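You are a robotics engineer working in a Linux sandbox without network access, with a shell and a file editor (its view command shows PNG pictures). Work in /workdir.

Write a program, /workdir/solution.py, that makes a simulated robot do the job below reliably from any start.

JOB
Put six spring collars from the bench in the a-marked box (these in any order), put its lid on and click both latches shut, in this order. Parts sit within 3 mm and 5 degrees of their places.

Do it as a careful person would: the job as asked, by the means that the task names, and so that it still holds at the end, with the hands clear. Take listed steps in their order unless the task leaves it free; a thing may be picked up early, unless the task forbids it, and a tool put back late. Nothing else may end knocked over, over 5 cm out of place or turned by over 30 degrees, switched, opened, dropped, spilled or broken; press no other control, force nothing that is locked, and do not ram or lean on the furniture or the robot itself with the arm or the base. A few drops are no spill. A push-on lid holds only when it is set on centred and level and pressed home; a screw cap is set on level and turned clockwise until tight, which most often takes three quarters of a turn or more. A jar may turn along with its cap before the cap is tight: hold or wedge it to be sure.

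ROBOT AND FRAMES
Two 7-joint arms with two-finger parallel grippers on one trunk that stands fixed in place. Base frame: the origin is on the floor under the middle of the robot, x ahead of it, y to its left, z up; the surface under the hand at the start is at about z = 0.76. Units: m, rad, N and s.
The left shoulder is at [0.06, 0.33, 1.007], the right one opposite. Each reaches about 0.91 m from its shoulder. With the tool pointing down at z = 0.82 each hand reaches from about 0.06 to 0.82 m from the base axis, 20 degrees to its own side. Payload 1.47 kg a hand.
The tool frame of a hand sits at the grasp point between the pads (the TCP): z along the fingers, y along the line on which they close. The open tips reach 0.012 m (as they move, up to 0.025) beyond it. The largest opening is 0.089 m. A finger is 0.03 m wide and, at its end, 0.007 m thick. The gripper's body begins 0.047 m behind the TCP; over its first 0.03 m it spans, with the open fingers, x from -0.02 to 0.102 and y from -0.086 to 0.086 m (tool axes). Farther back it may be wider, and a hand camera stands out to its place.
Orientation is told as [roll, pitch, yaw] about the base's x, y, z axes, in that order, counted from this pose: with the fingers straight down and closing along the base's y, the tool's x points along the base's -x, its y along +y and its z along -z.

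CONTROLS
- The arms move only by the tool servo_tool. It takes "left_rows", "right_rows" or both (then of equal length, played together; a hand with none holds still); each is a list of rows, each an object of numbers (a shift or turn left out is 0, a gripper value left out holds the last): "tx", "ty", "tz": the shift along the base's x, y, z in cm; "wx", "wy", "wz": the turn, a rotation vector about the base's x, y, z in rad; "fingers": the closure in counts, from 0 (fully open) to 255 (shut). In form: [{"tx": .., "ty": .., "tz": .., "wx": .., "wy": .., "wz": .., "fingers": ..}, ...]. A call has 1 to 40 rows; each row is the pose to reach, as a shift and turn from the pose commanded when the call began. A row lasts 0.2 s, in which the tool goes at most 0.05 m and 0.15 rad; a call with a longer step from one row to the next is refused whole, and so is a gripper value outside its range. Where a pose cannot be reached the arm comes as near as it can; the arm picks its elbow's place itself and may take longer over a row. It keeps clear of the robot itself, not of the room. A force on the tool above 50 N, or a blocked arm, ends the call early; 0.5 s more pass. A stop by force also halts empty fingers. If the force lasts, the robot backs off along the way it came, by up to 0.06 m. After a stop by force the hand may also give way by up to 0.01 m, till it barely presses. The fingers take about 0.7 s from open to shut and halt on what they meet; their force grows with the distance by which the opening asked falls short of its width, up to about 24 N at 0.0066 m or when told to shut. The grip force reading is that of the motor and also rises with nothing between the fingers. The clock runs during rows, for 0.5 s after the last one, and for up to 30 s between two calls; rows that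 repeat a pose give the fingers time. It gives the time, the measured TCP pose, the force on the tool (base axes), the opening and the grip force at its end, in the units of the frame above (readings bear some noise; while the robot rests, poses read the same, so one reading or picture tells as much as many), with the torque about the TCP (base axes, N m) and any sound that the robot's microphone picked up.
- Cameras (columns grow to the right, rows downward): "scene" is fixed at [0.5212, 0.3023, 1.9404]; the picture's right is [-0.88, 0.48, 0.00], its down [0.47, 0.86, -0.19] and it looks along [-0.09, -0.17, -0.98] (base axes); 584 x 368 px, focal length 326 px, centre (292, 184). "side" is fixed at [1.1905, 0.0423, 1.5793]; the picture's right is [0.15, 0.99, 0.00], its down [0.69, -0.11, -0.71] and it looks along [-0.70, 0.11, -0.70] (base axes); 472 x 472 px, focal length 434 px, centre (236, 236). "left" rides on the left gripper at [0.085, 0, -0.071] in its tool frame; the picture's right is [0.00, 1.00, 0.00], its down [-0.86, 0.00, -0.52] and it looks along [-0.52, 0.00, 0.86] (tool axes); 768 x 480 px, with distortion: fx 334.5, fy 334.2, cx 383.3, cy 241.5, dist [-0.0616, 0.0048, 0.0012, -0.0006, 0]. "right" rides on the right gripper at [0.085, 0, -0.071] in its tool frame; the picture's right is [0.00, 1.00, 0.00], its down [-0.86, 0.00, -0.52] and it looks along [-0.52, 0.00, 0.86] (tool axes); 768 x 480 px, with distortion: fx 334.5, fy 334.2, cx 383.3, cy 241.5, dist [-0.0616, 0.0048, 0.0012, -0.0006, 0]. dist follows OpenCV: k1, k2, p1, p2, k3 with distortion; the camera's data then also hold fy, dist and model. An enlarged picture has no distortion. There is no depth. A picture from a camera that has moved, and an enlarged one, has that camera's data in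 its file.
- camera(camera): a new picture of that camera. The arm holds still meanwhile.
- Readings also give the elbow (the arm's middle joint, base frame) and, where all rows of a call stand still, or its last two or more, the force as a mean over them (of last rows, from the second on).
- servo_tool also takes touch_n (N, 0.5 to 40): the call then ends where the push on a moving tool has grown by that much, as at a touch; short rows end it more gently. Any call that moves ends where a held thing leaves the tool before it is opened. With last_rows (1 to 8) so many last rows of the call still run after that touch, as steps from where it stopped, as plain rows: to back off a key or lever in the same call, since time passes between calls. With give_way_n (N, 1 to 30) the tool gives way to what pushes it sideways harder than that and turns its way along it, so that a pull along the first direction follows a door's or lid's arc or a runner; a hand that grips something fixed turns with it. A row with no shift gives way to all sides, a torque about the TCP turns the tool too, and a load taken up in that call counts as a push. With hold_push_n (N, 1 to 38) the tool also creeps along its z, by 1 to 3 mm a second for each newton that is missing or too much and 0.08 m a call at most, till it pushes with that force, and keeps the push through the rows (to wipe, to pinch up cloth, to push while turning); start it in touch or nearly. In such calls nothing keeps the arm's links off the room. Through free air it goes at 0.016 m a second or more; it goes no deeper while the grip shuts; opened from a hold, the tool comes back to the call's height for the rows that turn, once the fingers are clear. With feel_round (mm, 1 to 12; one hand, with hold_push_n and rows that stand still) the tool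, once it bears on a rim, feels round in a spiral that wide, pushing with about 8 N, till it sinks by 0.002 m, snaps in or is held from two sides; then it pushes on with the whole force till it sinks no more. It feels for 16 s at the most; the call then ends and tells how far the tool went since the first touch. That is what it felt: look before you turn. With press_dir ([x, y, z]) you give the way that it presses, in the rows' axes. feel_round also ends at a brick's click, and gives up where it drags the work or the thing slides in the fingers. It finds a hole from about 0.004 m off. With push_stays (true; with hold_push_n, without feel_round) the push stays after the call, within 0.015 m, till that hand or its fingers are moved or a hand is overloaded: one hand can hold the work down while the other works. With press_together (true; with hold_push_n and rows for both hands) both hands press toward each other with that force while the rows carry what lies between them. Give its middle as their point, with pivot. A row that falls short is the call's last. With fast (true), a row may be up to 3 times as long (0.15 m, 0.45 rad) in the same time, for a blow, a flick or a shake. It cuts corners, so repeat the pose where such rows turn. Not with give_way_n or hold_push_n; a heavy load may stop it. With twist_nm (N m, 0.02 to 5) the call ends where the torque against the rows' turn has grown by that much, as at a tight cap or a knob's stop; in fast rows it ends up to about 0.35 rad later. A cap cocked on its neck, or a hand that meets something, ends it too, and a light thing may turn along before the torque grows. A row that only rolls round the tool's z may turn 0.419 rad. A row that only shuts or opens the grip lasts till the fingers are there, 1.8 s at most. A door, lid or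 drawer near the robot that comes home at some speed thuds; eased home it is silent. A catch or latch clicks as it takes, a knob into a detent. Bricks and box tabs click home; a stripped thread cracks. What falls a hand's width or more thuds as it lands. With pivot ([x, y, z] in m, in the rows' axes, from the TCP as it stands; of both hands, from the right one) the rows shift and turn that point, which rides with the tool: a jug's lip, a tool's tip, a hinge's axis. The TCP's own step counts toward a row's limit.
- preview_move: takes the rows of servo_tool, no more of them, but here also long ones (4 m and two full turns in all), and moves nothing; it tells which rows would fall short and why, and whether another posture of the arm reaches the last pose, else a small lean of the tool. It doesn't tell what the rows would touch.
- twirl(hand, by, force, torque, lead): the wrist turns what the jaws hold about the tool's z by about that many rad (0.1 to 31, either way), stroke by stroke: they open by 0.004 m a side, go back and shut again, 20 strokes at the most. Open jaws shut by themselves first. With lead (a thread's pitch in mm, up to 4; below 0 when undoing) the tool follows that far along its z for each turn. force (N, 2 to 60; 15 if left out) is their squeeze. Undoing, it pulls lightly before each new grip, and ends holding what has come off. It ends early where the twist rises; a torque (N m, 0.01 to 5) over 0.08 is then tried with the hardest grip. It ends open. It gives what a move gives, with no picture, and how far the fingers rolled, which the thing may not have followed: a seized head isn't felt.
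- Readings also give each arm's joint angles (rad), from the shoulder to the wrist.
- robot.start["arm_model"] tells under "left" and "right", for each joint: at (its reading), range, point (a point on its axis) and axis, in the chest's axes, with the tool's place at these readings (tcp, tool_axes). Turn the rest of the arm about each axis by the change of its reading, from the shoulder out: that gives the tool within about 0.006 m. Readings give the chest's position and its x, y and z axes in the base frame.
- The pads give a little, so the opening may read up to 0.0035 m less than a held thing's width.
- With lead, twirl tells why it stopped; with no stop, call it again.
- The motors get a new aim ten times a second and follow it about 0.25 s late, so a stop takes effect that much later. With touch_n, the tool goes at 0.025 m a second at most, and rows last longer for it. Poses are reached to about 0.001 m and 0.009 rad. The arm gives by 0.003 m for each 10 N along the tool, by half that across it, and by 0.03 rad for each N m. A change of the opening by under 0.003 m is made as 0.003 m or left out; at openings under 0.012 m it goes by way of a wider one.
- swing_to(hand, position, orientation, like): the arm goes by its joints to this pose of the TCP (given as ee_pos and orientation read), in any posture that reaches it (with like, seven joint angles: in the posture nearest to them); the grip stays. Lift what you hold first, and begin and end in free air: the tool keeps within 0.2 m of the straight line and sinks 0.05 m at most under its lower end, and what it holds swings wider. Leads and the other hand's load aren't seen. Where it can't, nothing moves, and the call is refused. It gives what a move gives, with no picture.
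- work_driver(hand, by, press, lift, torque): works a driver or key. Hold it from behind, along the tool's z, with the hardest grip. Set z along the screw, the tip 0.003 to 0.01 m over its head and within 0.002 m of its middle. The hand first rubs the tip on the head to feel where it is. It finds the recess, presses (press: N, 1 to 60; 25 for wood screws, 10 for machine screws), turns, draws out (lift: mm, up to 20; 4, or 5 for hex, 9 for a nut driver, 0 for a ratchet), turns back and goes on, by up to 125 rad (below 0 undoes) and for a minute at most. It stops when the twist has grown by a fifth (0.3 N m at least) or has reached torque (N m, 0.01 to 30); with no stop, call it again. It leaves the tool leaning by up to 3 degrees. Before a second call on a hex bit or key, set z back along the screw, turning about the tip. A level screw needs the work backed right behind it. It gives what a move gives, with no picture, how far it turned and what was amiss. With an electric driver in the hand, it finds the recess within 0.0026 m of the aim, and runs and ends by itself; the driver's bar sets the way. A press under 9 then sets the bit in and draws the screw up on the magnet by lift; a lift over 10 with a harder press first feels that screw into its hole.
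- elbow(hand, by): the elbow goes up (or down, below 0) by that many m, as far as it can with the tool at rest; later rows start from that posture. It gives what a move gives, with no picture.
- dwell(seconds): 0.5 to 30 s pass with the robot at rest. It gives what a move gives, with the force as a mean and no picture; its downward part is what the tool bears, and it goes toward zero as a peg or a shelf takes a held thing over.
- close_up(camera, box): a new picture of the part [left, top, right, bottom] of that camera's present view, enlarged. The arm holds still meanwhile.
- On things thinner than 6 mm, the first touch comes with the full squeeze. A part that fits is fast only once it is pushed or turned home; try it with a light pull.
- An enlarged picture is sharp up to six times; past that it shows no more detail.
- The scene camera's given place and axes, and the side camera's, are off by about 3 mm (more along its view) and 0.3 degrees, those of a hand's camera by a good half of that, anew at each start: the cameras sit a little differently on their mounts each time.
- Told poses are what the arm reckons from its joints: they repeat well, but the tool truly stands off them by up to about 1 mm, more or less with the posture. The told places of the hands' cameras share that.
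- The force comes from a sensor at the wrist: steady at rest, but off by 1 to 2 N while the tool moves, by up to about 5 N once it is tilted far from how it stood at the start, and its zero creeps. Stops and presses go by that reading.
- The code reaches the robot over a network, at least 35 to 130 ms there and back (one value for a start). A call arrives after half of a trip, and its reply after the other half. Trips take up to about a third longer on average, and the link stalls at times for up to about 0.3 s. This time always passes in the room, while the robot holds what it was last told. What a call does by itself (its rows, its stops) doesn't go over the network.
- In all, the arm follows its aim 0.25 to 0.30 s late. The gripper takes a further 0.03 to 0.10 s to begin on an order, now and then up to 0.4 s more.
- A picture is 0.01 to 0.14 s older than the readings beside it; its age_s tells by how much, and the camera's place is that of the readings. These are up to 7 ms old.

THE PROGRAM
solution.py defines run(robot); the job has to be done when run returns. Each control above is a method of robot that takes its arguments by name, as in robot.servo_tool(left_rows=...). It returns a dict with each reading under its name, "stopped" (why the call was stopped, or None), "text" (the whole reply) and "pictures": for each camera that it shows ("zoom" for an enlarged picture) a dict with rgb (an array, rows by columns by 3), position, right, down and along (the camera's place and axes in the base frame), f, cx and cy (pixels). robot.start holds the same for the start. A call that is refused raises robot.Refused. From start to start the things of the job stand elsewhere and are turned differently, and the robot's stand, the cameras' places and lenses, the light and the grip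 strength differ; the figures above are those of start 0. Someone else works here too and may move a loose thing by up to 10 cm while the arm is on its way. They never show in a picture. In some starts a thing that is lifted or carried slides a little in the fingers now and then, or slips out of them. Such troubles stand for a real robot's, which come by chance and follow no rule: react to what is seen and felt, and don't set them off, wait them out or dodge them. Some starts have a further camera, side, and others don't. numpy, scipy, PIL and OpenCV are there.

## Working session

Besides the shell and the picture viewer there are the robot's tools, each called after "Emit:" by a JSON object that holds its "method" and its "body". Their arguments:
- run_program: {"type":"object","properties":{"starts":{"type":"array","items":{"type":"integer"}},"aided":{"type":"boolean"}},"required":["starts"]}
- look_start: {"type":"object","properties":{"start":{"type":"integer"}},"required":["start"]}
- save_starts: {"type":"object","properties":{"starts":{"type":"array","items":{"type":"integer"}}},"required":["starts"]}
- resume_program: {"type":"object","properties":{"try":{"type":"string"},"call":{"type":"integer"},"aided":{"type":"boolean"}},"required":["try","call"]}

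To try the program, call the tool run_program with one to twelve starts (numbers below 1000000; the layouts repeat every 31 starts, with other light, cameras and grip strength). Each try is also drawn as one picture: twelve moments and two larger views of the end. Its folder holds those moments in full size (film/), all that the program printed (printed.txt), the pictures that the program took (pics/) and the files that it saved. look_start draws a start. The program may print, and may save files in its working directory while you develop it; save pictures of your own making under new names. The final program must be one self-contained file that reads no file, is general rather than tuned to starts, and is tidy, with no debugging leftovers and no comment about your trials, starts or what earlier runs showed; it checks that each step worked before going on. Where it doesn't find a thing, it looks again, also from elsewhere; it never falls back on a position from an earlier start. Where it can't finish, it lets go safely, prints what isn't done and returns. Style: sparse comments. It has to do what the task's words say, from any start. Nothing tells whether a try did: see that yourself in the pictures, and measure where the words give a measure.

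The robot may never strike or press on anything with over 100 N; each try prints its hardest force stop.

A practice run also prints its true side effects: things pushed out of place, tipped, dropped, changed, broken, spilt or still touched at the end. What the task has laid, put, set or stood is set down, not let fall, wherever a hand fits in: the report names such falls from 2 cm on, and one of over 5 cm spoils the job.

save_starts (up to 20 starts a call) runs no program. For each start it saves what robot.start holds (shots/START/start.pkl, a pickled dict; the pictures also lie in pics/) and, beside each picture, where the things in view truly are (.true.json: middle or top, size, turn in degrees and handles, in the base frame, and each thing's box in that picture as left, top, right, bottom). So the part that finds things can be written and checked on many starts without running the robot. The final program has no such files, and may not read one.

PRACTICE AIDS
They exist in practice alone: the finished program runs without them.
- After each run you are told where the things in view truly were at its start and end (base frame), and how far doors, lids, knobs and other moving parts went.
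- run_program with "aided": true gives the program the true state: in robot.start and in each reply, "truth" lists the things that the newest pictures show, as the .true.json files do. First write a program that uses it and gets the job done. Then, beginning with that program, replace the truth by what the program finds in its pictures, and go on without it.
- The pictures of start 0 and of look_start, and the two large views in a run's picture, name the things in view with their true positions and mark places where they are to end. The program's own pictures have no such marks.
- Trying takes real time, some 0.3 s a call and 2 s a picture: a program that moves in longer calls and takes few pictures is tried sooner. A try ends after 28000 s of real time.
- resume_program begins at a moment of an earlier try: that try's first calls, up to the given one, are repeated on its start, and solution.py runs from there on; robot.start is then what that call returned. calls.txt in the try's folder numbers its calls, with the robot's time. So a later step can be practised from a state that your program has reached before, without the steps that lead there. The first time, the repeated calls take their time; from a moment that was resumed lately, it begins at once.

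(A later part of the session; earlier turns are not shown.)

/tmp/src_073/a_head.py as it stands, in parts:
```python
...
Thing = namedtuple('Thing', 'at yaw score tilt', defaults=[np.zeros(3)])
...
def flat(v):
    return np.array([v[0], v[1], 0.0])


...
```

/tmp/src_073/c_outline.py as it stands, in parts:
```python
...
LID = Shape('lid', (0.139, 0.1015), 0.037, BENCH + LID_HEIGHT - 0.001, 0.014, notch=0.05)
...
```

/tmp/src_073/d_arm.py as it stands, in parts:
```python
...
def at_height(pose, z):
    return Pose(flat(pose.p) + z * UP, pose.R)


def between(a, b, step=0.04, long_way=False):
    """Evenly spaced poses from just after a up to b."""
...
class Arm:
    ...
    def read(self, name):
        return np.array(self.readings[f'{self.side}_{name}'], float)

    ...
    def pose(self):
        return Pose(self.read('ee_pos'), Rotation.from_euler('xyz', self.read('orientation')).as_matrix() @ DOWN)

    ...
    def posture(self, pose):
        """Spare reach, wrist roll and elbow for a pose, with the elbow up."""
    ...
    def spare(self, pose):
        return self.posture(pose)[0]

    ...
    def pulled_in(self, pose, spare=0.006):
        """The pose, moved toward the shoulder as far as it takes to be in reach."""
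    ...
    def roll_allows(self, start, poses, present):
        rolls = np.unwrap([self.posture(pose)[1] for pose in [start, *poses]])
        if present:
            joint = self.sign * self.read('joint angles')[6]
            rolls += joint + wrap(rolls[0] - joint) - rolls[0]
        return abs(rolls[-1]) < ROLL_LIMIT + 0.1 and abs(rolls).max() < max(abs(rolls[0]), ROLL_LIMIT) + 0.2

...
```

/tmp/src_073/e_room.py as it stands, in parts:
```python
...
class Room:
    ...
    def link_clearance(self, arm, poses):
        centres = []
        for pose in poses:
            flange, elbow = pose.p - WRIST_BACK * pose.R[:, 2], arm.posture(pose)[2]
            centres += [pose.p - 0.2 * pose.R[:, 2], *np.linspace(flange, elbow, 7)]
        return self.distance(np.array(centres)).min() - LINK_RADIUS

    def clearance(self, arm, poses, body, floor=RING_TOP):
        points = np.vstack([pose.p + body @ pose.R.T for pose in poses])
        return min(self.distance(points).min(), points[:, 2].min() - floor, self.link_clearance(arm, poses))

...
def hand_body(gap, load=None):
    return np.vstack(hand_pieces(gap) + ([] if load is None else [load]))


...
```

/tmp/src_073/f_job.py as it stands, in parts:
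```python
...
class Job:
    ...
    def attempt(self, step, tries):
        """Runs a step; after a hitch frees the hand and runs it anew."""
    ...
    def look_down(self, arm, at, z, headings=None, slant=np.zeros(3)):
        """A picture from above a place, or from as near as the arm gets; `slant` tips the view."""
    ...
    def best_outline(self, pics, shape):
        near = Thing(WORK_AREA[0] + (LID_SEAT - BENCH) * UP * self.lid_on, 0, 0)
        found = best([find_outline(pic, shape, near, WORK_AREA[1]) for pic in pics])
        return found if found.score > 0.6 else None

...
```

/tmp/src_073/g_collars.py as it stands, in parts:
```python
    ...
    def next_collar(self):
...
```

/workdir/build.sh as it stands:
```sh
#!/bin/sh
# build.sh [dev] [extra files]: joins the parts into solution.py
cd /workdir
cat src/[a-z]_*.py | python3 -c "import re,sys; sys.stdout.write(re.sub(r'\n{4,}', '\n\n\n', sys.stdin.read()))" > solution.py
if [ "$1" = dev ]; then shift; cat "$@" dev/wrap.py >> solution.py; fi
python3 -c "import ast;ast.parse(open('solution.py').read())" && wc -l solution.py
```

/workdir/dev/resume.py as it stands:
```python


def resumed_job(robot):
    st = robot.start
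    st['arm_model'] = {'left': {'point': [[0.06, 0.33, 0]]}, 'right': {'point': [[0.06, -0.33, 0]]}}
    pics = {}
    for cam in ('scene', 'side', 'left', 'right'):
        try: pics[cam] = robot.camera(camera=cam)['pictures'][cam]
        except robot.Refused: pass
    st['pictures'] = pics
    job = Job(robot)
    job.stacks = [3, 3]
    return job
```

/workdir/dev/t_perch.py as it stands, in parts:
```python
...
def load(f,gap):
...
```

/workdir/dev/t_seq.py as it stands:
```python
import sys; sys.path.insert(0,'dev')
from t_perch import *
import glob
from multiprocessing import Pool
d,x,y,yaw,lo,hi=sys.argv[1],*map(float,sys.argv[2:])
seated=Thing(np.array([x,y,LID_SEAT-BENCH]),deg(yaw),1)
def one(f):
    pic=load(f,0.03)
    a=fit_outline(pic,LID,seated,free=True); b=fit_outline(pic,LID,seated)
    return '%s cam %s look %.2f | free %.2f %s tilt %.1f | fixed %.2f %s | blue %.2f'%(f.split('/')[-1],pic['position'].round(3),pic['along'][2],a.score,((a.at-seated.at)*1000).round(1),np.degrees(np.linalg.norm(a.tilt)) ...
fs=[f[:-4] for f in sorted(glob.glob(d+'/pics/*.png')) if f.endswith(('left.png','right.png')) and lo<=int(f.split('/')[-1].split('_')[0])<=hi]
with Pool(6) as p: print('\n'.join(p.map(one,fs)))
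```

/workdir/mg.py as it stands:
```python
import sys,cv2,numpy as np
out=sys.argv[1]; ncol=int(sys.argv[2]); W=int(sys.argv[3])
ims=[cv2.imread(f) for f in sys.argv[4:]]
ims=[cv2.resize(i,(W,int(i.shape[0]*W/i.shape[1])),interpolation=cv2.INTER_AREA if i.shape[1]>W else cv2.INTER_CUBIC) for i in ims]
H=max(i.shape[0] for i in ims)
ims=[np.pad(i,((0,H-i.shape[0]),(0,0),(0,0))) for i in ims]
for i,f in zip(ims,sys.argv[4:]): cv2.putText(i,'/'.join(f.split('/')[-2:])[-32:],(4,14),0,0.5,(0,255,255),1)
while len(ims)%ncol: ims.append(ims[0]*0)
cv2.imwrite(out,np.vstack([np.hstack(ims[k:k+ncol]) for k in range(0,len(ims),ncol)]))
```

View /tmp/ends073.png

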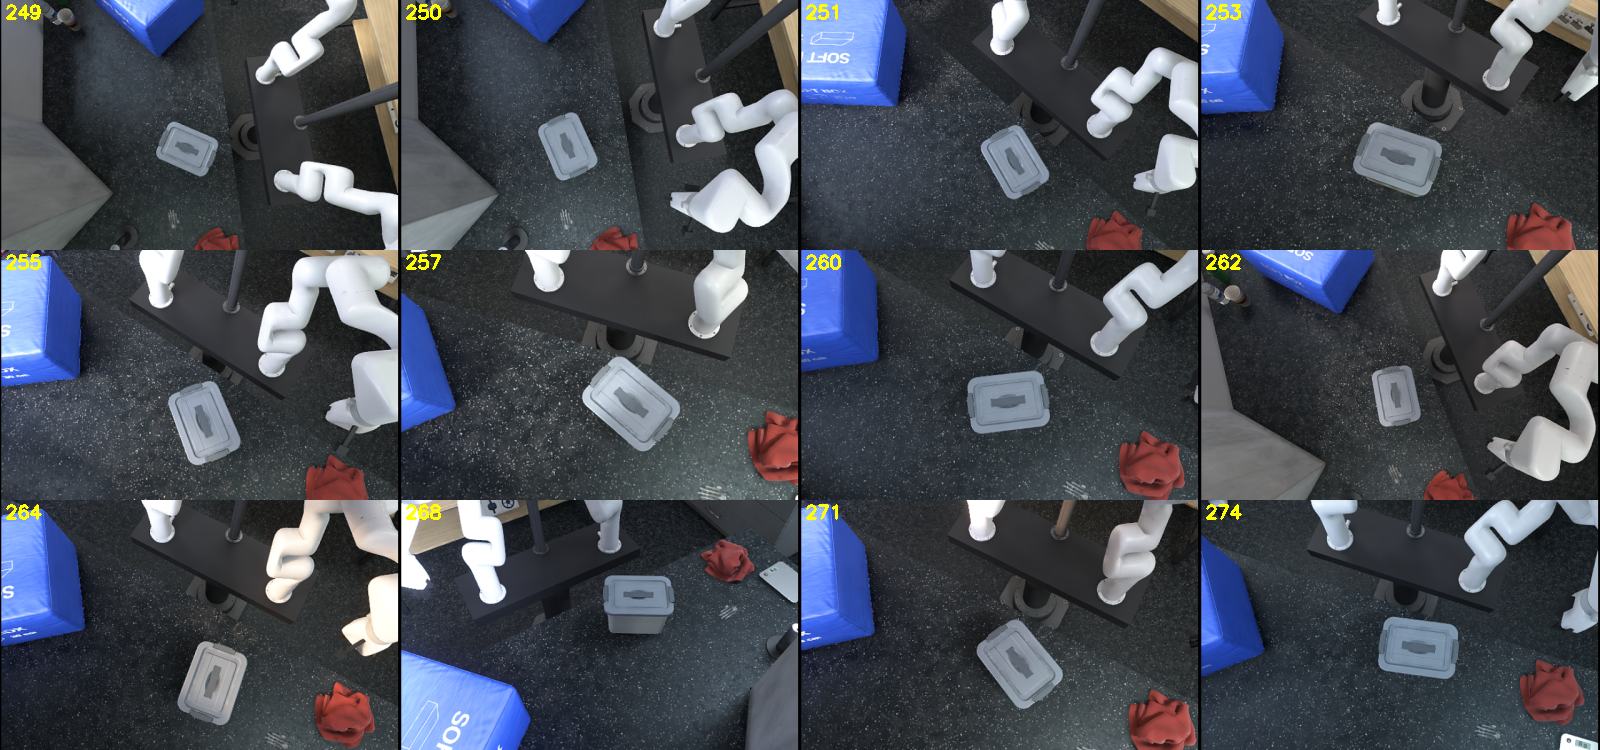

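View /workdir/runs/073_start271/film.png

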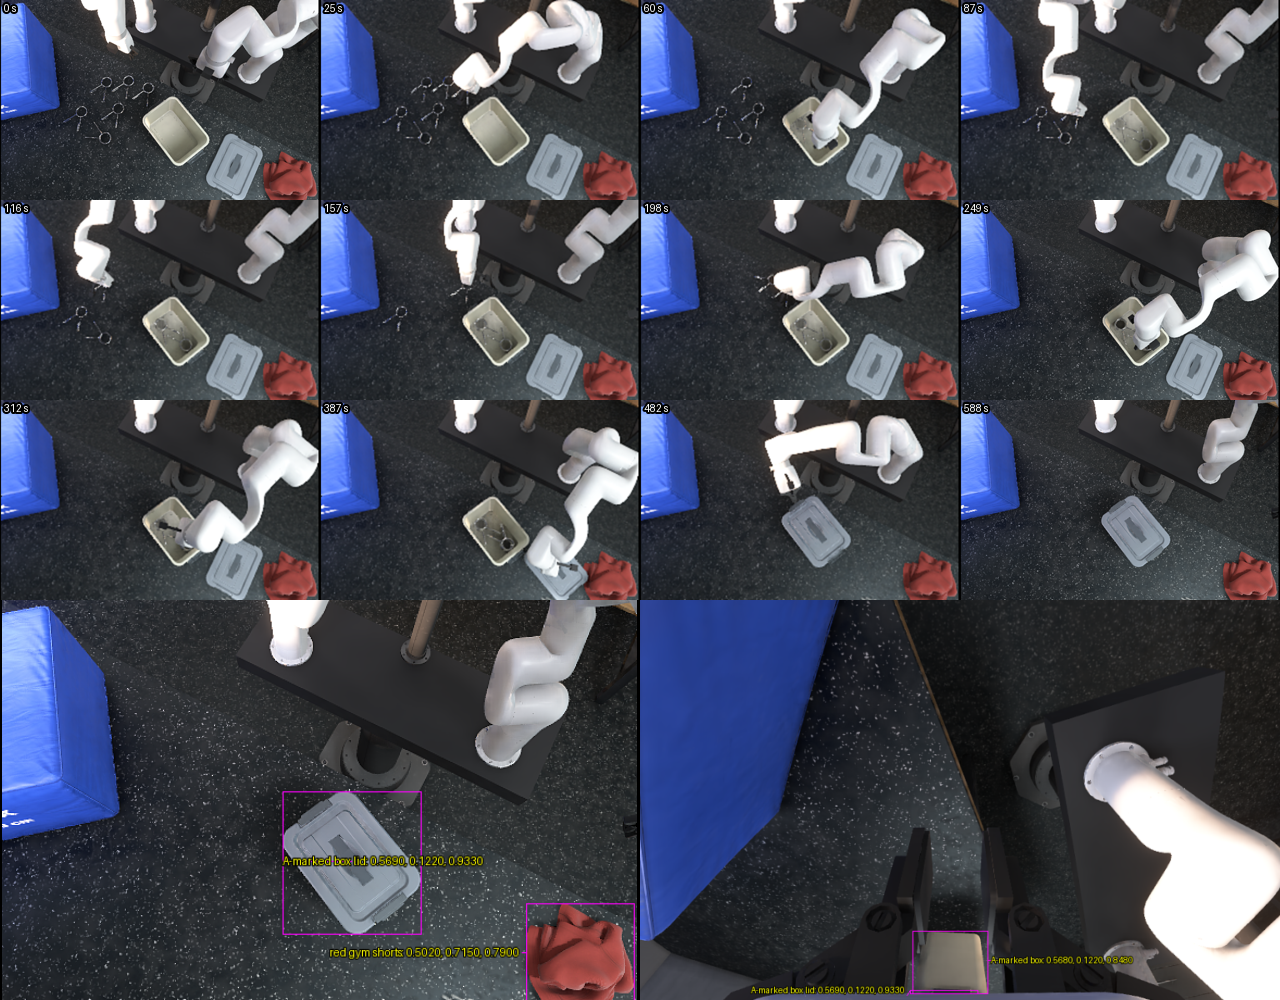

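```bash
cd /workdir && python dev/t_seq.py runs/073_start268 0.545 0.168 -122 200 340 | cut -c1-100; python mg.py /tmp/m.png 4 400 runs/073_start268/pics/{222,226,235,239,273,276,285,311,394,397}_left.png $(ls runs/073_start250/pics/*_left.png | tail -2); sed -n '222,275p' runs/073_start268/calls.txt | awk '{printf "%s:%s:%s ", $1,$2,substr($4,1,4)}'
```

```text
203_left cam [0.546 0.169 1.15 ] look -1.00 | free 1.00 [-1.1 -0.1 -3.2] tilt 0.2 | fixed 1.00 [-1.2
206_left cam [0.544 0.168 1.15 ] look -1.00 | free 1.00 [-0.7 -0.2 -3.8] tilt 0.2 | fixed 1.00 [-0.9
211_left cam [0.545 0.169 1.151] look -1.00 | free 0.99 [ 0.8  2.4 -3.3] tilt 0.2 | fixed 0.99 [0.7 
215_left cam [ 0.414 -0.049  1.086] look -0.88 | free 0.38 [ 6.1  1.9 -2.9] tilt 4.0 | fixed 0.84 [4
222_left cam [0.545 0.169 1.149] look -1.00 | free 1.00 [-5.1  2.6  2.2] tilt 3.4 | fixed 0.85 [-1.1
226_left cam [0.546 0.169 1.149] look -1.00 | free 1.00 [-4.4  5.8  2.2] tilt 3.1 | fixed 0.78 [-0.9
235_left cam [0.541 0.172 1.163] look -1.00 | free 1.00 [-5.4  2.9  2.2] tilt 3.4 | fixed 0.88 [-1.7
239_left cam [0.541 0.171 1.161] look -1.00 | free 1.00 [-4.2  5.8  2. ] tilt 3.2 | fixed 0.79 [-0.5
273_left cam [0.551 0.277 1.27 ] look -1.00 | free 1.00 [ -1.1   0.8 -11.9] tilt 0.5 | fixed 0.99 [-
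276_left cam [0.556 0.517 0.985] look -1.00 | free 0.00 [0. 0. 0.] tilt 0.0 | fixed 0.00 [0. 0.] | b
281_left cam [0.555 0.516 0.984] look -1.00 | free 0.00 [0. 0. 0.] tilt 0.0 | fixed 0.00 [0. 0.] | b
285_left cam [0.549 0.177 1.145] look -1.00 | free 0.93 [  0.4   1.1 -14.3] tilt 0.1 | fixed 0.96 [0
289_left cam [0.549 0.177 1.146] look -1.00 | free 0.95 [  0.1   1.8 -13.3] tilt 0.1 | fixed 0.97 [0
311_left cam [0.546 0.17  1.149] look -1.00 | free 0.99 [-0.2  1.  -3.3] tilt 0.2 | fixed 1.00 [-0.4
314_left cam [0.546 0.169 1.15 ] look -1.00 | free 1.00 [ 0.2  0.6 -3.3] tilt 0.2 | fixed 1.00 [0.  
318_left cam [0.545 0.169 1.149] look -1.00 | free 0.99 [ 1.3  3.3 -3.4] tilt 0.2 | fixed 0.99 [1.2 
322_left cam [ 0.412 -0.046  1.085] look -0.88 | free 0.40 [ 5.6  2.9 -3.4] tilt 3.4 | fixed 0.85 [-
329_left cam [0.545 0.17  1.15 ] look -1.00 | free 1.00 [-0.1  0.8 -3.2] tilt 0.2 | fixed 1.00 [-0.3
333_left cam [0.546 0.17  1.15 ] look -1.00 | free 1.00 [ 1.2  3.4 -3.4] tilt 0.2 | fixed 1.00 [1.2 
337_left cam [ 0.412 -0.048  1.086] look -0.88 | free 0.41 [ 5.8  2.8 -3.4] tilt 3.3 | fixed 0.72 [0
222:383.1:serv 223:387.1:serv 224:391.2:serv 225:392.4:serv 226:393.2:serv 227:393.4:prev 228:396.0:serv 229:396.1:came 230:396.2:came 231:397.2:prev 232:399.2:serv 233:402.7:serv 234:403.8:serv 235:405.2:serv 236:407.0:serv 237:407.1:prev 238:409.4:serv 239:409.4:came 240:410.1:prev 241:413.3:serv 242:413.4:came 243:413.6:prev 244:418.2:serv 245:420.1:serv 246:420.1:came 247:421.6:elbo 248:421.7:prev 249:425.1:serv 250:425.2:came 251:425.3:prev 252:430.0:serv 253:431.8:serv 254:431.9:came 255:432.1:prev 256:437.1:serv 257:438.2:serv 258:440.9:serv 259:441.7:serv 260:443.3:serv 261:444.6:serv 262:446.0:serv 263:447.6:serv 264:448.9:serv 265:454.3:serv 266:455.2:serv 267:459.1:serv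 268:460.7:serv 269:462.1:serv 270:463.4:serv 271:464.2:serv 272:464.3:prev 273:466.4:serv 274:466.4:came 275:466.6:prev 
```

View /tmp/m.png

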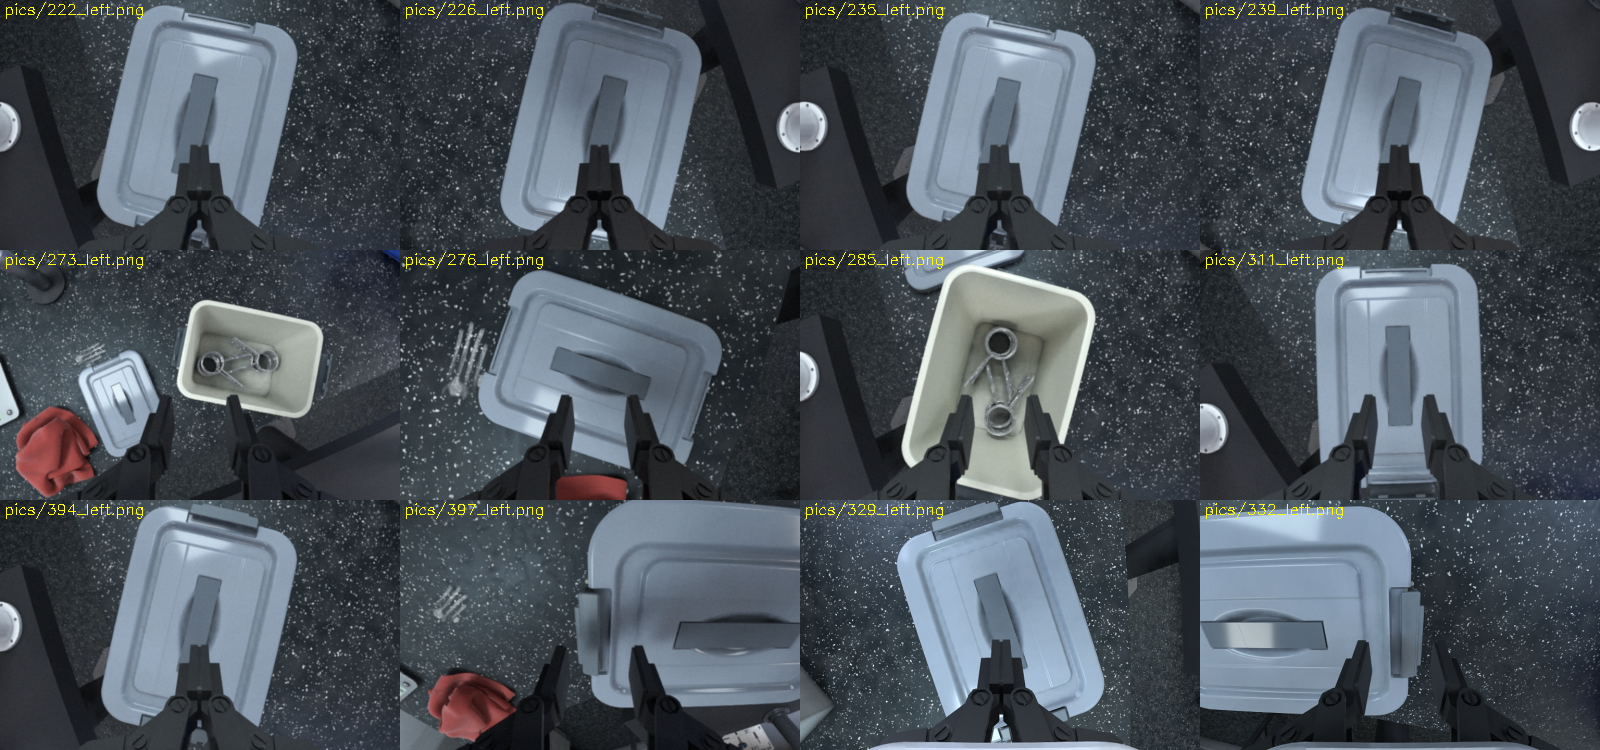

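```bash
cd /workdir && tail -1 runs/073_start250/calls.txt; tail -1 runs/073_start268/calls.txt; cat > dev/r_end.py <<'EOF'
def run(robot):
    job = resumed_job(robot); job.working = job.left; job.lid_on = True
    lid = job.best_outline(job.first_pics[:-2], LID)
    job.room.box = Thing(flat(lid.at), lid.yaw, 1); job.room.box_top = 0.941
    job.look_down(job.left, job.room.box.at, 1.3)
    rep = robot.camera(camera='left')
    print([(t['name'], t.get('now')) for t in rep['truth'] if 'box' in t['name'] and 'latch' in t['name']])
EOF
./build.sh dev dev/resume.py dev/r_end.py; awk '{printf "%s:%s ", $1,substr($4,1,4)}' runs/073_start249/calls.txt | fold -w 2000 | grep -o '[0-9]*:[a-z]* [0-9]*:[a-z]* [0-9]*:[a-z]* [0-9]*:came [0-9]*:came [0-9]*:[a-z]* [0-9]*:[a-z]*\|[0-9]*:swin'; ls runs/073_start249/pics | grep "scene.png"
```

```text
299 502.4 s servo_tool
365 617.0 s servo_tool
1636 solution.py
20:serv 21:prev 22:serv 23:came 24:came 25:prev 26:serv
27:serv 28:serv 29:serv 30:came 31:came 32:prev 33:serv
161:serv 162:prev 163:serv 164:came 165:came 166:prev 167:serv
168:serv 169:serv 170:serv 171:came 172:came 173:prev 174:serv
186:serv 187:serv 188:serv 189:came 190:came 191:prev 192:serv
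282:swin
000_scene.png
028_scene.png
036_scene.png
194_scene.png
201_scene.png
220_scene.png
```

Emit:
{"method": "resume_program", "body": {"try": "073_start250", "call": 299, "aided": true}}

```text
start 250: the program ran to its end; ended at 508 s after 8 calls; force stops 0; side effects: none; picture: runs/074_start250/film.png
truly, at the start (base frame, m): spring collar middle [0.523, -0.066, 0.771], turned -5.0 degrees; A-marked box top [0.697, 0.3, 0.763], turned -74.0 degrees; spring collar middle [0.52, 0.041, 0.771], turned -3.0 degrees; spring collar middle [0.808, -0.006, 0.771], turned -102.0 degrees; spring collar middle [0.67, -0.05, 0.771], turned 0.0 degrees; spring collar middle [0.72, -0.2, 0.771], turned -7.0 degrees; spring collar middle [0.526, -0.19, 0.771], turned 13.0 degrees; A-marked box middle [0.697, 0.3, 0.848], turned -74.0 degrees; A-marked box lid middle [0.585, 0.609, 0.768], turned -2.0 degrees; collar grip middle [0.502, -0.079, 0.775], turned to -0.0 degrees (shut 0.0, open 40.0); collar grip middle [0.5, 0.028, 0.775], turned to -0.0 degrees (shut 0.0, open 40.0); collar grip middle [0.51, -0.208, 0.775], turned to -0.0 degrees (shut 0.0, open 40.0); collar grip middle [0.65, -0.064, 0.775], turned to -0.0 degrees (shut 0.0, open 40.0)
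truly, at the end (base frame, m): A-marked box middle [0.697, 0.3, 0.848], turned -74.0 degrees; A-marked box lid middle [0.698, 0.3, 0.933], turned -74.0 degrees; A-marked box lid handle middle [0.698, 0.3, 0.937], slid to -0.0 (shut 0.0, open 0.022); grey strap end middle [0.709, 0.261, 0.937], turned to 0.0 degrees (shut 0.0, open 33.0); grey strap end middle [0.687, 0.339, 0.937], turned to 0.0 degrees (shut 0.0, open 33.0); grey latch tongue middle [0.734, 0.174, 0.943], turned to -0.0 degrees (shut 0.0, open 20.0); grey latch tongue middle [0.661, 0.426, 0.943], turned to -0.0 degrees (shut 0.0, open 20.0); A-marked box rear latch middle [0.736, 0.167, 0.933], turned to -0.0 degrees (shut 0.0, open 165.0); A-marked box front latch middle [0.659, 0.434, 0.933], turned to -0.0 degrees (shut 0.0, open 165.0)
truly, parts that move: collar grip turns from 0 (shut) to 40 (open) degrees: -0 at the start, -0 to -0 on the way, -0 at the end; collar grip turns from 0 (shut) to 40 (open) degrees: -0 at the start, -0 to -0 on the way, -0 at the end; collar grip turns from 0 (shut) to 40 (open) degrees: -0 at the start, -0 to -0 on the way, -0 at the end; collar grip turns from 0 (shut) to 40 (open) degrees: -0 at the start, -0 to -0 on the way, -0 at the end; A-marked box front latch turns from 0 (shut) to 165 (open) degrees: 165 at the start, -0 to 165 on the way, -0 at the end; grey latch tongue turns from 0 (shut) to 20 (open) degrees: 0 at the start, 0 to 0 on the way, 0 at the end; grey latch tongue turns from 0 (shut) to 20 (open) degrees: 0 at the start, 0 to 0 on the way, 0 at the end; grey strap end turns from 0 (shut) to 33 (open) degrees: -0 at the start, -0 to -0 on the way, -0 at the end
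[('A-marked box rear latch', -0.0), ('A-marked box front latch', -0.0)]
```

Emit:
{"method": "resume_program", "body": {"try": "073_start268", "call": 365, "aided": true}}

```text
start 268: the program ran to its end; ended at 622 s after 8 calls; force stops 0; side effects: none; picture: runs/075_start268/film.png
truly, at the start (base frame, m): spring collar middle [0.535, -0.272, 0.771], turned -4.0 degrees; A-marked box top [0.545, 0.168, 0.763], turned -122.0 degrees; spring collar middle [0.618, -0.167, 0.771], turned 2.0 degrees; spring collar middle [0.746, -0.09, 0.771], turned -89.0 degrees; spring collar middle [0.467, -0.161, 0.771], turned -2.0 degrees; spring collar middle [0.453, -0.061, 0.771], turned -2.0 degrees; spring collar middle [0.716, -0.303, 0.771], turned -19.0 degrees; A-marked box middle [0.545, 0.168, 0.848], turned -122.0 degrees; A-marked box lid middle [0.553, 0.512, 0.768], turned 2.0 degrees; A-marked box rear latch middle [0.471, 0.049, 0.911], turned to 165.0 degrees (shut 0.0, open 165.0); grey latch tongue middle [0.466, 0.04, 0.904], turned to 0.0 degrees (shut 0.0, open 20.0); collar grip middle [0.447, -0.174, 0.775], turned to -0.0 degrees (shut 0.0, open 40.0); collar grip middle [0.433, -0.074, 0.775], turned to -0.0 degrees (shut 0.0, open 40.0); grey latch tongue middle [0.624, 0.296, 0.904], turned to 0.0 degrees (shut 0.0, open 20.0); collar grip middle [0.515, -0.284, 0.775], turned to -0.0 degrees (shut 0.0, open 40.0); collar grip middle [0.599, -0.182, 0.775], turned to -0.0 degrees (shut 0.0, open 40.0)
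truly, at the end (base frame, m): A-marked box middle [0.545, 0.169, 0.848], turned -122.0 degrees; A-marked box lid middle [0.546, 0.169, 0.933], turned 58.0 degrees; A-marked box lid handle middle [0.546, 0.169, 0.937], slid to -0.0 (shut 0.0, open 0.022); grey strap end middle [0.567, 0.203, 0.937], turned to 0.0 degrees (shut 0.0, open 33.0); grey strap end middle [0.524, 0.134, 0.937], turned to 0.0 degrees (shut 0.0, open 33.0); grey latch tongue middle [0.614, 0.281, 0.943], turned to -0.0 degrees (shut 0.0, open 20.0); A-marked box front latch middle [0.618, 0.287, 0.933], turned to -0.0 degrees (shut 0.0, open 165.0); grey latch tongue middle [0.476, 0.057, 0.943], turned to -0.0 degrees (shut 0.0, open 20.0); A-marked box rear latch middle [0.472, 0.051, 0.933], turned to -0.0 degrees (shut 0.0, open 165.0)
truly, parts that move: A-marked box rear latch turns from 0 (shut) to 165 (open) degrees: 165 at the start, -0 to 165 on the way, -0 at the end; grey latch tongue turns from 0 (shut) to 20 (open) degrees: 0 at the start, 0 to 0 on the way, 0 at the end; collar grip turns from 0 (shut) to 40 (open) degrees: -0 at the start, -0 to -0 on the way, -0 at the end; collar grip turns from 0 (shut) to 40 (open) degrees: -0 at the start, -0 to 0.3 on the way, 0.3 at the end; grey latch tongue turns from 0 (shut) to 20 (open) degrees: 0 at the start, 0 to 0 on the way, 0 at the end; collar grip turns from 0 (shut) to 40 (open) degrees: -0 at the start, -0 to -0 on the way, -0 at the end; collar grip turns from 0 (shut) to 40 (open) degrees: -0 at the start, -0 to -0 on the way, -0 at the end; collar grip turns from 0 (shut) to 40 (open) degrees: -0 at the start, -0 to -0 on the way, -0 at the end
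[('A-marked box front latch', -0.0), ('A-marked box rear latch', -0.0)]
```

```bash
cd /workdir && cat > dev/r_way.py <<'EOF'
def run(robot):
    old = Job.way
    def way(self, arm, goal, gap=None, then=(), margin=0.025):
        res = old(self, arm, goal, gap, then, margin)
        if res is None and margin < 0.01:
            body = hand_body(arm.gap if gap is None else gap, None if arm.load is None else arm.load.points)
            print('NOWAY', arm.pose.p, goal.p, 'roll', arm.posture(arm.pose)[:2], arm.posture(goal)[:2], 'q', arm.read('joint angles'), 'ends', [self.room.clearance(arm, [p], body) for p in (arm.pose, goal)], 'load', arm.load is not None)
            for z in (1.0, 1.05, 1.12):
                a, b = (at_height(pose, max(z, pose.p[2])) for pose in (arm.pose, goal))
                for lw in (False, True):
                    poses = [arm.pulled_in(p, min(0.006, arm.spare(goal))) for p in between(arm.pose, a) + between(a, b, long_way=lw) + between(b, goal)]
                    cl = [self.room.clearance(arm, [p], body) for p in poses]
                    k = int(np.argmin(cl))
                    print(z, lw, arm.roll_allows(arm.pose, poses, True), 'min clr %.4f at %d/%d' % (cl[k], k, len(cl)), poses[k].p, 'link %.4f' % self.room.link_clearance(arm, [poses[k]]))
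            raise Unfinished
        return res
    Job.way = way
    job = Job(robot)
    with suppress(Unfinished):
        job.attempt(job.survey, 3)
        job.next_collar()
EOF
./build.sh dev dev/r_way.py
```

```text
1637 solution.py
```

Emit:
{"method": "run_program", "body": {"starts": [249], "aided": true}}

```text
start 249: the program ran to its end; ended at 20 s after 10 calls; force stops 0; side effects: none; picture: runs/076_start249/film.png
truly, at the start (base frame, m): spring collar middle [0.671, -0.371, 0.771], turned -9.0 degrees; A-marked box top [0.594, 0.086, 0.763], turned -30.0 degrees; spring collar middle [0.469, -0.267, 0.771], turned -8.0 degrees; spring collar middle [0.618, -0.26, 0.771], turned -1.0 degrees; spring collar middle [0.753, -0.169, 0.771], turned -87.0 degrees; spring collar middle [0.451, -0.158, 0.771], turned 6.0 degrees; spring collar middle [0.489, -0.397, 0.771], turned -24.0 degrees; A-marked box middle [0.594, 0.086, 0.848], turned -30.0 degrees; A-marked box lid middle [0.573, 0.411, 0.768], turned 4.0 degrees; A-marked box front latch middle [0.473, 0.156, 0.911], turned to 165.0 degrees (shut 0.0, open 165.0); grey latch tongue middle [0.464, 0.161, 0.904], turned to 0.0 degrees (shut 0.0, open 20.0); collar grip middle [0.433, -0.173, 0.775], turned to -0.0 degrees (shut 0.0, open 40.0); collar grip middle [0.448, -0.278, 0.775], turned to -0.0 degrees (shut 0.0, open 40.0); A-marked box rear latch middle [0.716, 0.015, 0.911], turned to 165.0 degrees (shut 0.0, open 165.0); grey latch tongue middle [0.724, 0.01, 0.904], turned to 0.0 degrees (shut 0.0, open 20.0); collar grip middle [0.466, -0.402, 0.775], turned to -0.0 degrees (shut 0.0, open 40.0)
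truly, at the end (base frame, m): spring collar middle [0.671, -0.371, 0.771], turned -9.0 degrees; A-marked box top [0.594, 0.086, 0.763], turned -30.0 degrees; spring collar middle [0.469, -0.267, 0.771], turned -8.0 degrees; spring collar middle [0.618, -0.26, 0.771], turned -1.0 degrees; spring collar middle [0.753, -0.169, 0.771], turned -87.0 degrees; spring collar middle [0.451, -0.158, 0.771], turned 6.0 degrees; spring collar middle [0.489, -0.397, 0.771], turned -24.0 degrees; A-marked box middle [0.594, 0.086, 0.848], turned -30.0 degrees; A-marked box lid middle [0.573, 0.411, 0.768], turned 4.0 degrees; collar grip middle [0.433, -0.173, 0.775], turned to -0.0 degrees (shut 0.0, open 40.0); collar grip middle [0.448, -0.278, 0.775], turned to -0.0 degrees (shut 0.0, open 40.0); collar grip middle [0.598, -0.273, 0.775], turned to -0.0 degrees (shut 0.0, open 40.0); collar grip middle [0.466, -0.402, 0.775], turned to -0.0 degrees (shut 0.0, open 40.0); A-marked box front latch middle [0.473, 0.156, 0.911], turned to 165.0 degrees (shut 0.0, open 165.0); grey latch tongue middle [0.464, 0.161, 0.904], turned to 0.0 degrees (shut 0.0, open 20.0); collar grip middle [0.738, -0.15, 0.775], turned to -0.0 degrees (shut 0.0, open 40.0)
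truly, parts that move: A-marked box front latch turns from 0 (shut) to 165 (open) degrees: 165 at the start, 165 to 165 on the way, 165 at the end; grey latch tongue turns from 0 (shut) to 20 (open) degrees: 0 at the start, 0 to 0 on the way, 0 at the end; collar grip turns from 0 (shut) to 40 (open) degrees: -0 at the start, -0 to -0 on the way, -0 at the end; collar grip turns from 0 (shut) to 40 (open) degrees: -0 at the start, -0 to -0 on the way, -0 at the end; A-marked box rear latch turns from 0 (shut) to 165 (open) degrees: 165 at the start, 165 to 165 on the way, 165 at the end; grey latch tongue turns from 0 (shut) to 20 (open) degrees: 0 at the start, 0 to 0 on the way, 0 at the end; collar grip turns from 0 (shut) to 40 (open) degrees: -0 at the start, -0 to -0 on the way, -0 at the end; collar grip turns from 0 (shut) to 40 (open) degrees: -0 at the start, -0 to -0 on the way, -0 at the end
```

```bash
cd /workdir && diff -r src /tmp/src_073 && echo src_same; ./build.sh && cmp solution.py /tmp/solution_073.py && echo identical; wc -l solution.py; python3 -m py_compile solution.py && echo compiles; grep -n "open(\|np.load\|pickle\|truth\|imwrite\|\.save(" solution.py; grep -n "print(" solution.py; grep -n "#" solution.py | head -60
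```

```text
src_same
1557 solution.py
identical
1557 solution.py
compiles
837:                print(f'{hitch}; trying again')
1540:            print('A hand could not be parked.')
1546:        print('Not done: ' + '; '.join(missing) + '.' if missing else 'Done.')
82:# ---------------------------------------------------------------- pictures
148:# ---------------------------------------------------------------- collars
242:# ---------------------------------------------------------------- box and lid
386:# ---------------------------------------------------------------- arms
621:# ---------------------------------------------------------------- keeping clear
703:# ---------------------------------------------------------------- the job
767:    # -------- getting about
840:    # -------- looking
907:            # Glare on the lid is masked like the box, so the plain picture gets its say.
972:    # -------- collars
1199:    # -------- lid
1340:    # -------- latches
1534:    # -------- the end
```

```bash
cd /workdir && ls -t | head -20; ls -dt tries/* 2>/dev/null | head -20; sed -n 1,80p solution.py
```

```text
__pycache__
solution.py
runs
dev
lg.sh
src
build.sh
ed.py
mg.py
mont.py
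summ2.py
summ.py
shots
pics
start0
"""Packs six spring collars into the box, puts its lid on and clicks both latches shut."""
import itertools
from collections import namedtuple
from contextlib import suppress

import cv2
import numpy as np
from scipy import ndimage
from scipy.spatial import cKDTree
from scipy.spatial.transform import Rotation

BENCH = 0.76
RIM = 0.937
LID_HEIGHT = 0.016
LID_SEAT = 0.925
HINGE_OUT, HINGE_Z = 0.138, 0.922
RING, RING_TOP = 0.027, 0.782
COUNT = 6

UP = np.array([0.0, 0.0, 1.0])
deg = np.radians

Thing = namedtuple('Thing', 'at yaw score tilt', defaults=[np.zeros(3)])
Pose = namedtuple('Pose', 'p R')


def wrap(angle, period=2 * np.pi):
    return (angle + period / 2) % period - period / 2


def unit(angle):
    return np.array([np.cos(angle), np.sin(angle), 0.0])


def bearing(v):
    return np.arctan2(v[1], v[0])


def flat(v):
    return np.array([v[0], v[1], 0.0])


def turn(rotvec):
    return Rotation.from_rotvec(rotvec).as_matrix()


def axes(thing):
    return turn(thing.tilt) @ turn(UP * thing.yaw)


def to_world(thing, local):
    return thing.at + np.asarray(local, float) @ axes(thing).T


def to_local(thing, points):
    return (np.asarray(points, float) - thing.at) @ axes(thing)


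def yaw_and_tilt(R):
    axis = np.cross(UP, R[:, 2])
    tilt = axis / max(np.linalg.norm(axis), 1e-9) * np.arctan2(np.linalg.norm(axis), R[2, 2])
    return bearing(turn(-tilt) @ R[:, 0]), tilt


def apart(a, b):
    return np.linalg.norm(a.at - b.at)


def coincide(a, b, within):
    return apart(a, b) < within and abs(wrap(a.yaw - b.yaw, np.pi)) < within / 0.2


def alike(thing, old):
    """The same oblong, told with the yaw nearest to the one it had."""
    return thing if old is None else thing._replace(yaw=old.yaw + wrap(thing.yaw - old.yaw, np.pi))


def best(things):
    return max(things, key=lambda thing: thing.score)
```

```bash
cd /workdir && ls -lt --time-style=full-iso runs | head -20
```

```text
total 724
drwxr-xr-x 4 agent agent  4096 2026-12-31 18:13:13.260598996 +0000 076_start249
drwxr-xr-x 4 agent agent  4096 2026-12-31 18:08:40.760589036 +0000 075_start268
drwxr-xr-x 4 agent agent  4096 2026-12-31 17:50:31.184549213 +0000 074_start250
drwxr-xr-x 4 agent agent  4096 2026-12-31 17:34:50.000514814 +0000 073_start271
drwxr-xr-x 4 agent agent  4096 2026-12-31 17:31:09.944506771 +0000 073_start268
drwxr-xr-x 4 agent agent  4096 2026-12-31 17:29:33.576503248 +0000 073_start264
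drwxr-xr-x 4 agent agent  4096 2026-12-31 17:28:25.484500760 +0000 073_start257
drwxr-xr-x 4 agent agent  4096 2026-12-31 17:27:38.984499060 +0000 073_start249
drwxr-xr-x 4 agent agent  4096 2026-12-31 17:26:59.224497607 +0000 073_start253
drwxr-xr-x 4 agent agent  4096 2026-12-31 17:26:48.648497220 +0000 073_start262
drwxr-xr-x 4 agent agent  4096 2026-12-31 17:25:27.688494261 +0000 073_start250
drwxr-xr-x 4 agent agent  4096 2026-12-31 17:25:17.332493883 +0000 073_start251
drwxr-xr-x 4 agent agent  4096 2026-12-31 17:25:03.884493391 +0000 073_start255
drwxr-xr-x 4 agent agent  4096 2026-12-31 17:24:41.584492576 +0000 073_start260
drwxr-xr-x 4 agent agent  4096 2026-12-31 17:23:52.944490799 +0000 073_start274
drwxr-xr-x 4 agent agent  4096 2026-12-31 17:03:52.504446924 +0000 072_start223
drwxr-xr-x 4 agent agent  4096 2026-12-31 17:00:51.272440300 +0000 071_start219
drwxr-xr-x 4 agent agent  4096 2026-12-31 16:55:12.160427905 +0000 070_start219
drwxr-xr-x 4 agent agent  4096 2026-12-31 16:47:26.940410902 +0000 069_start223
```

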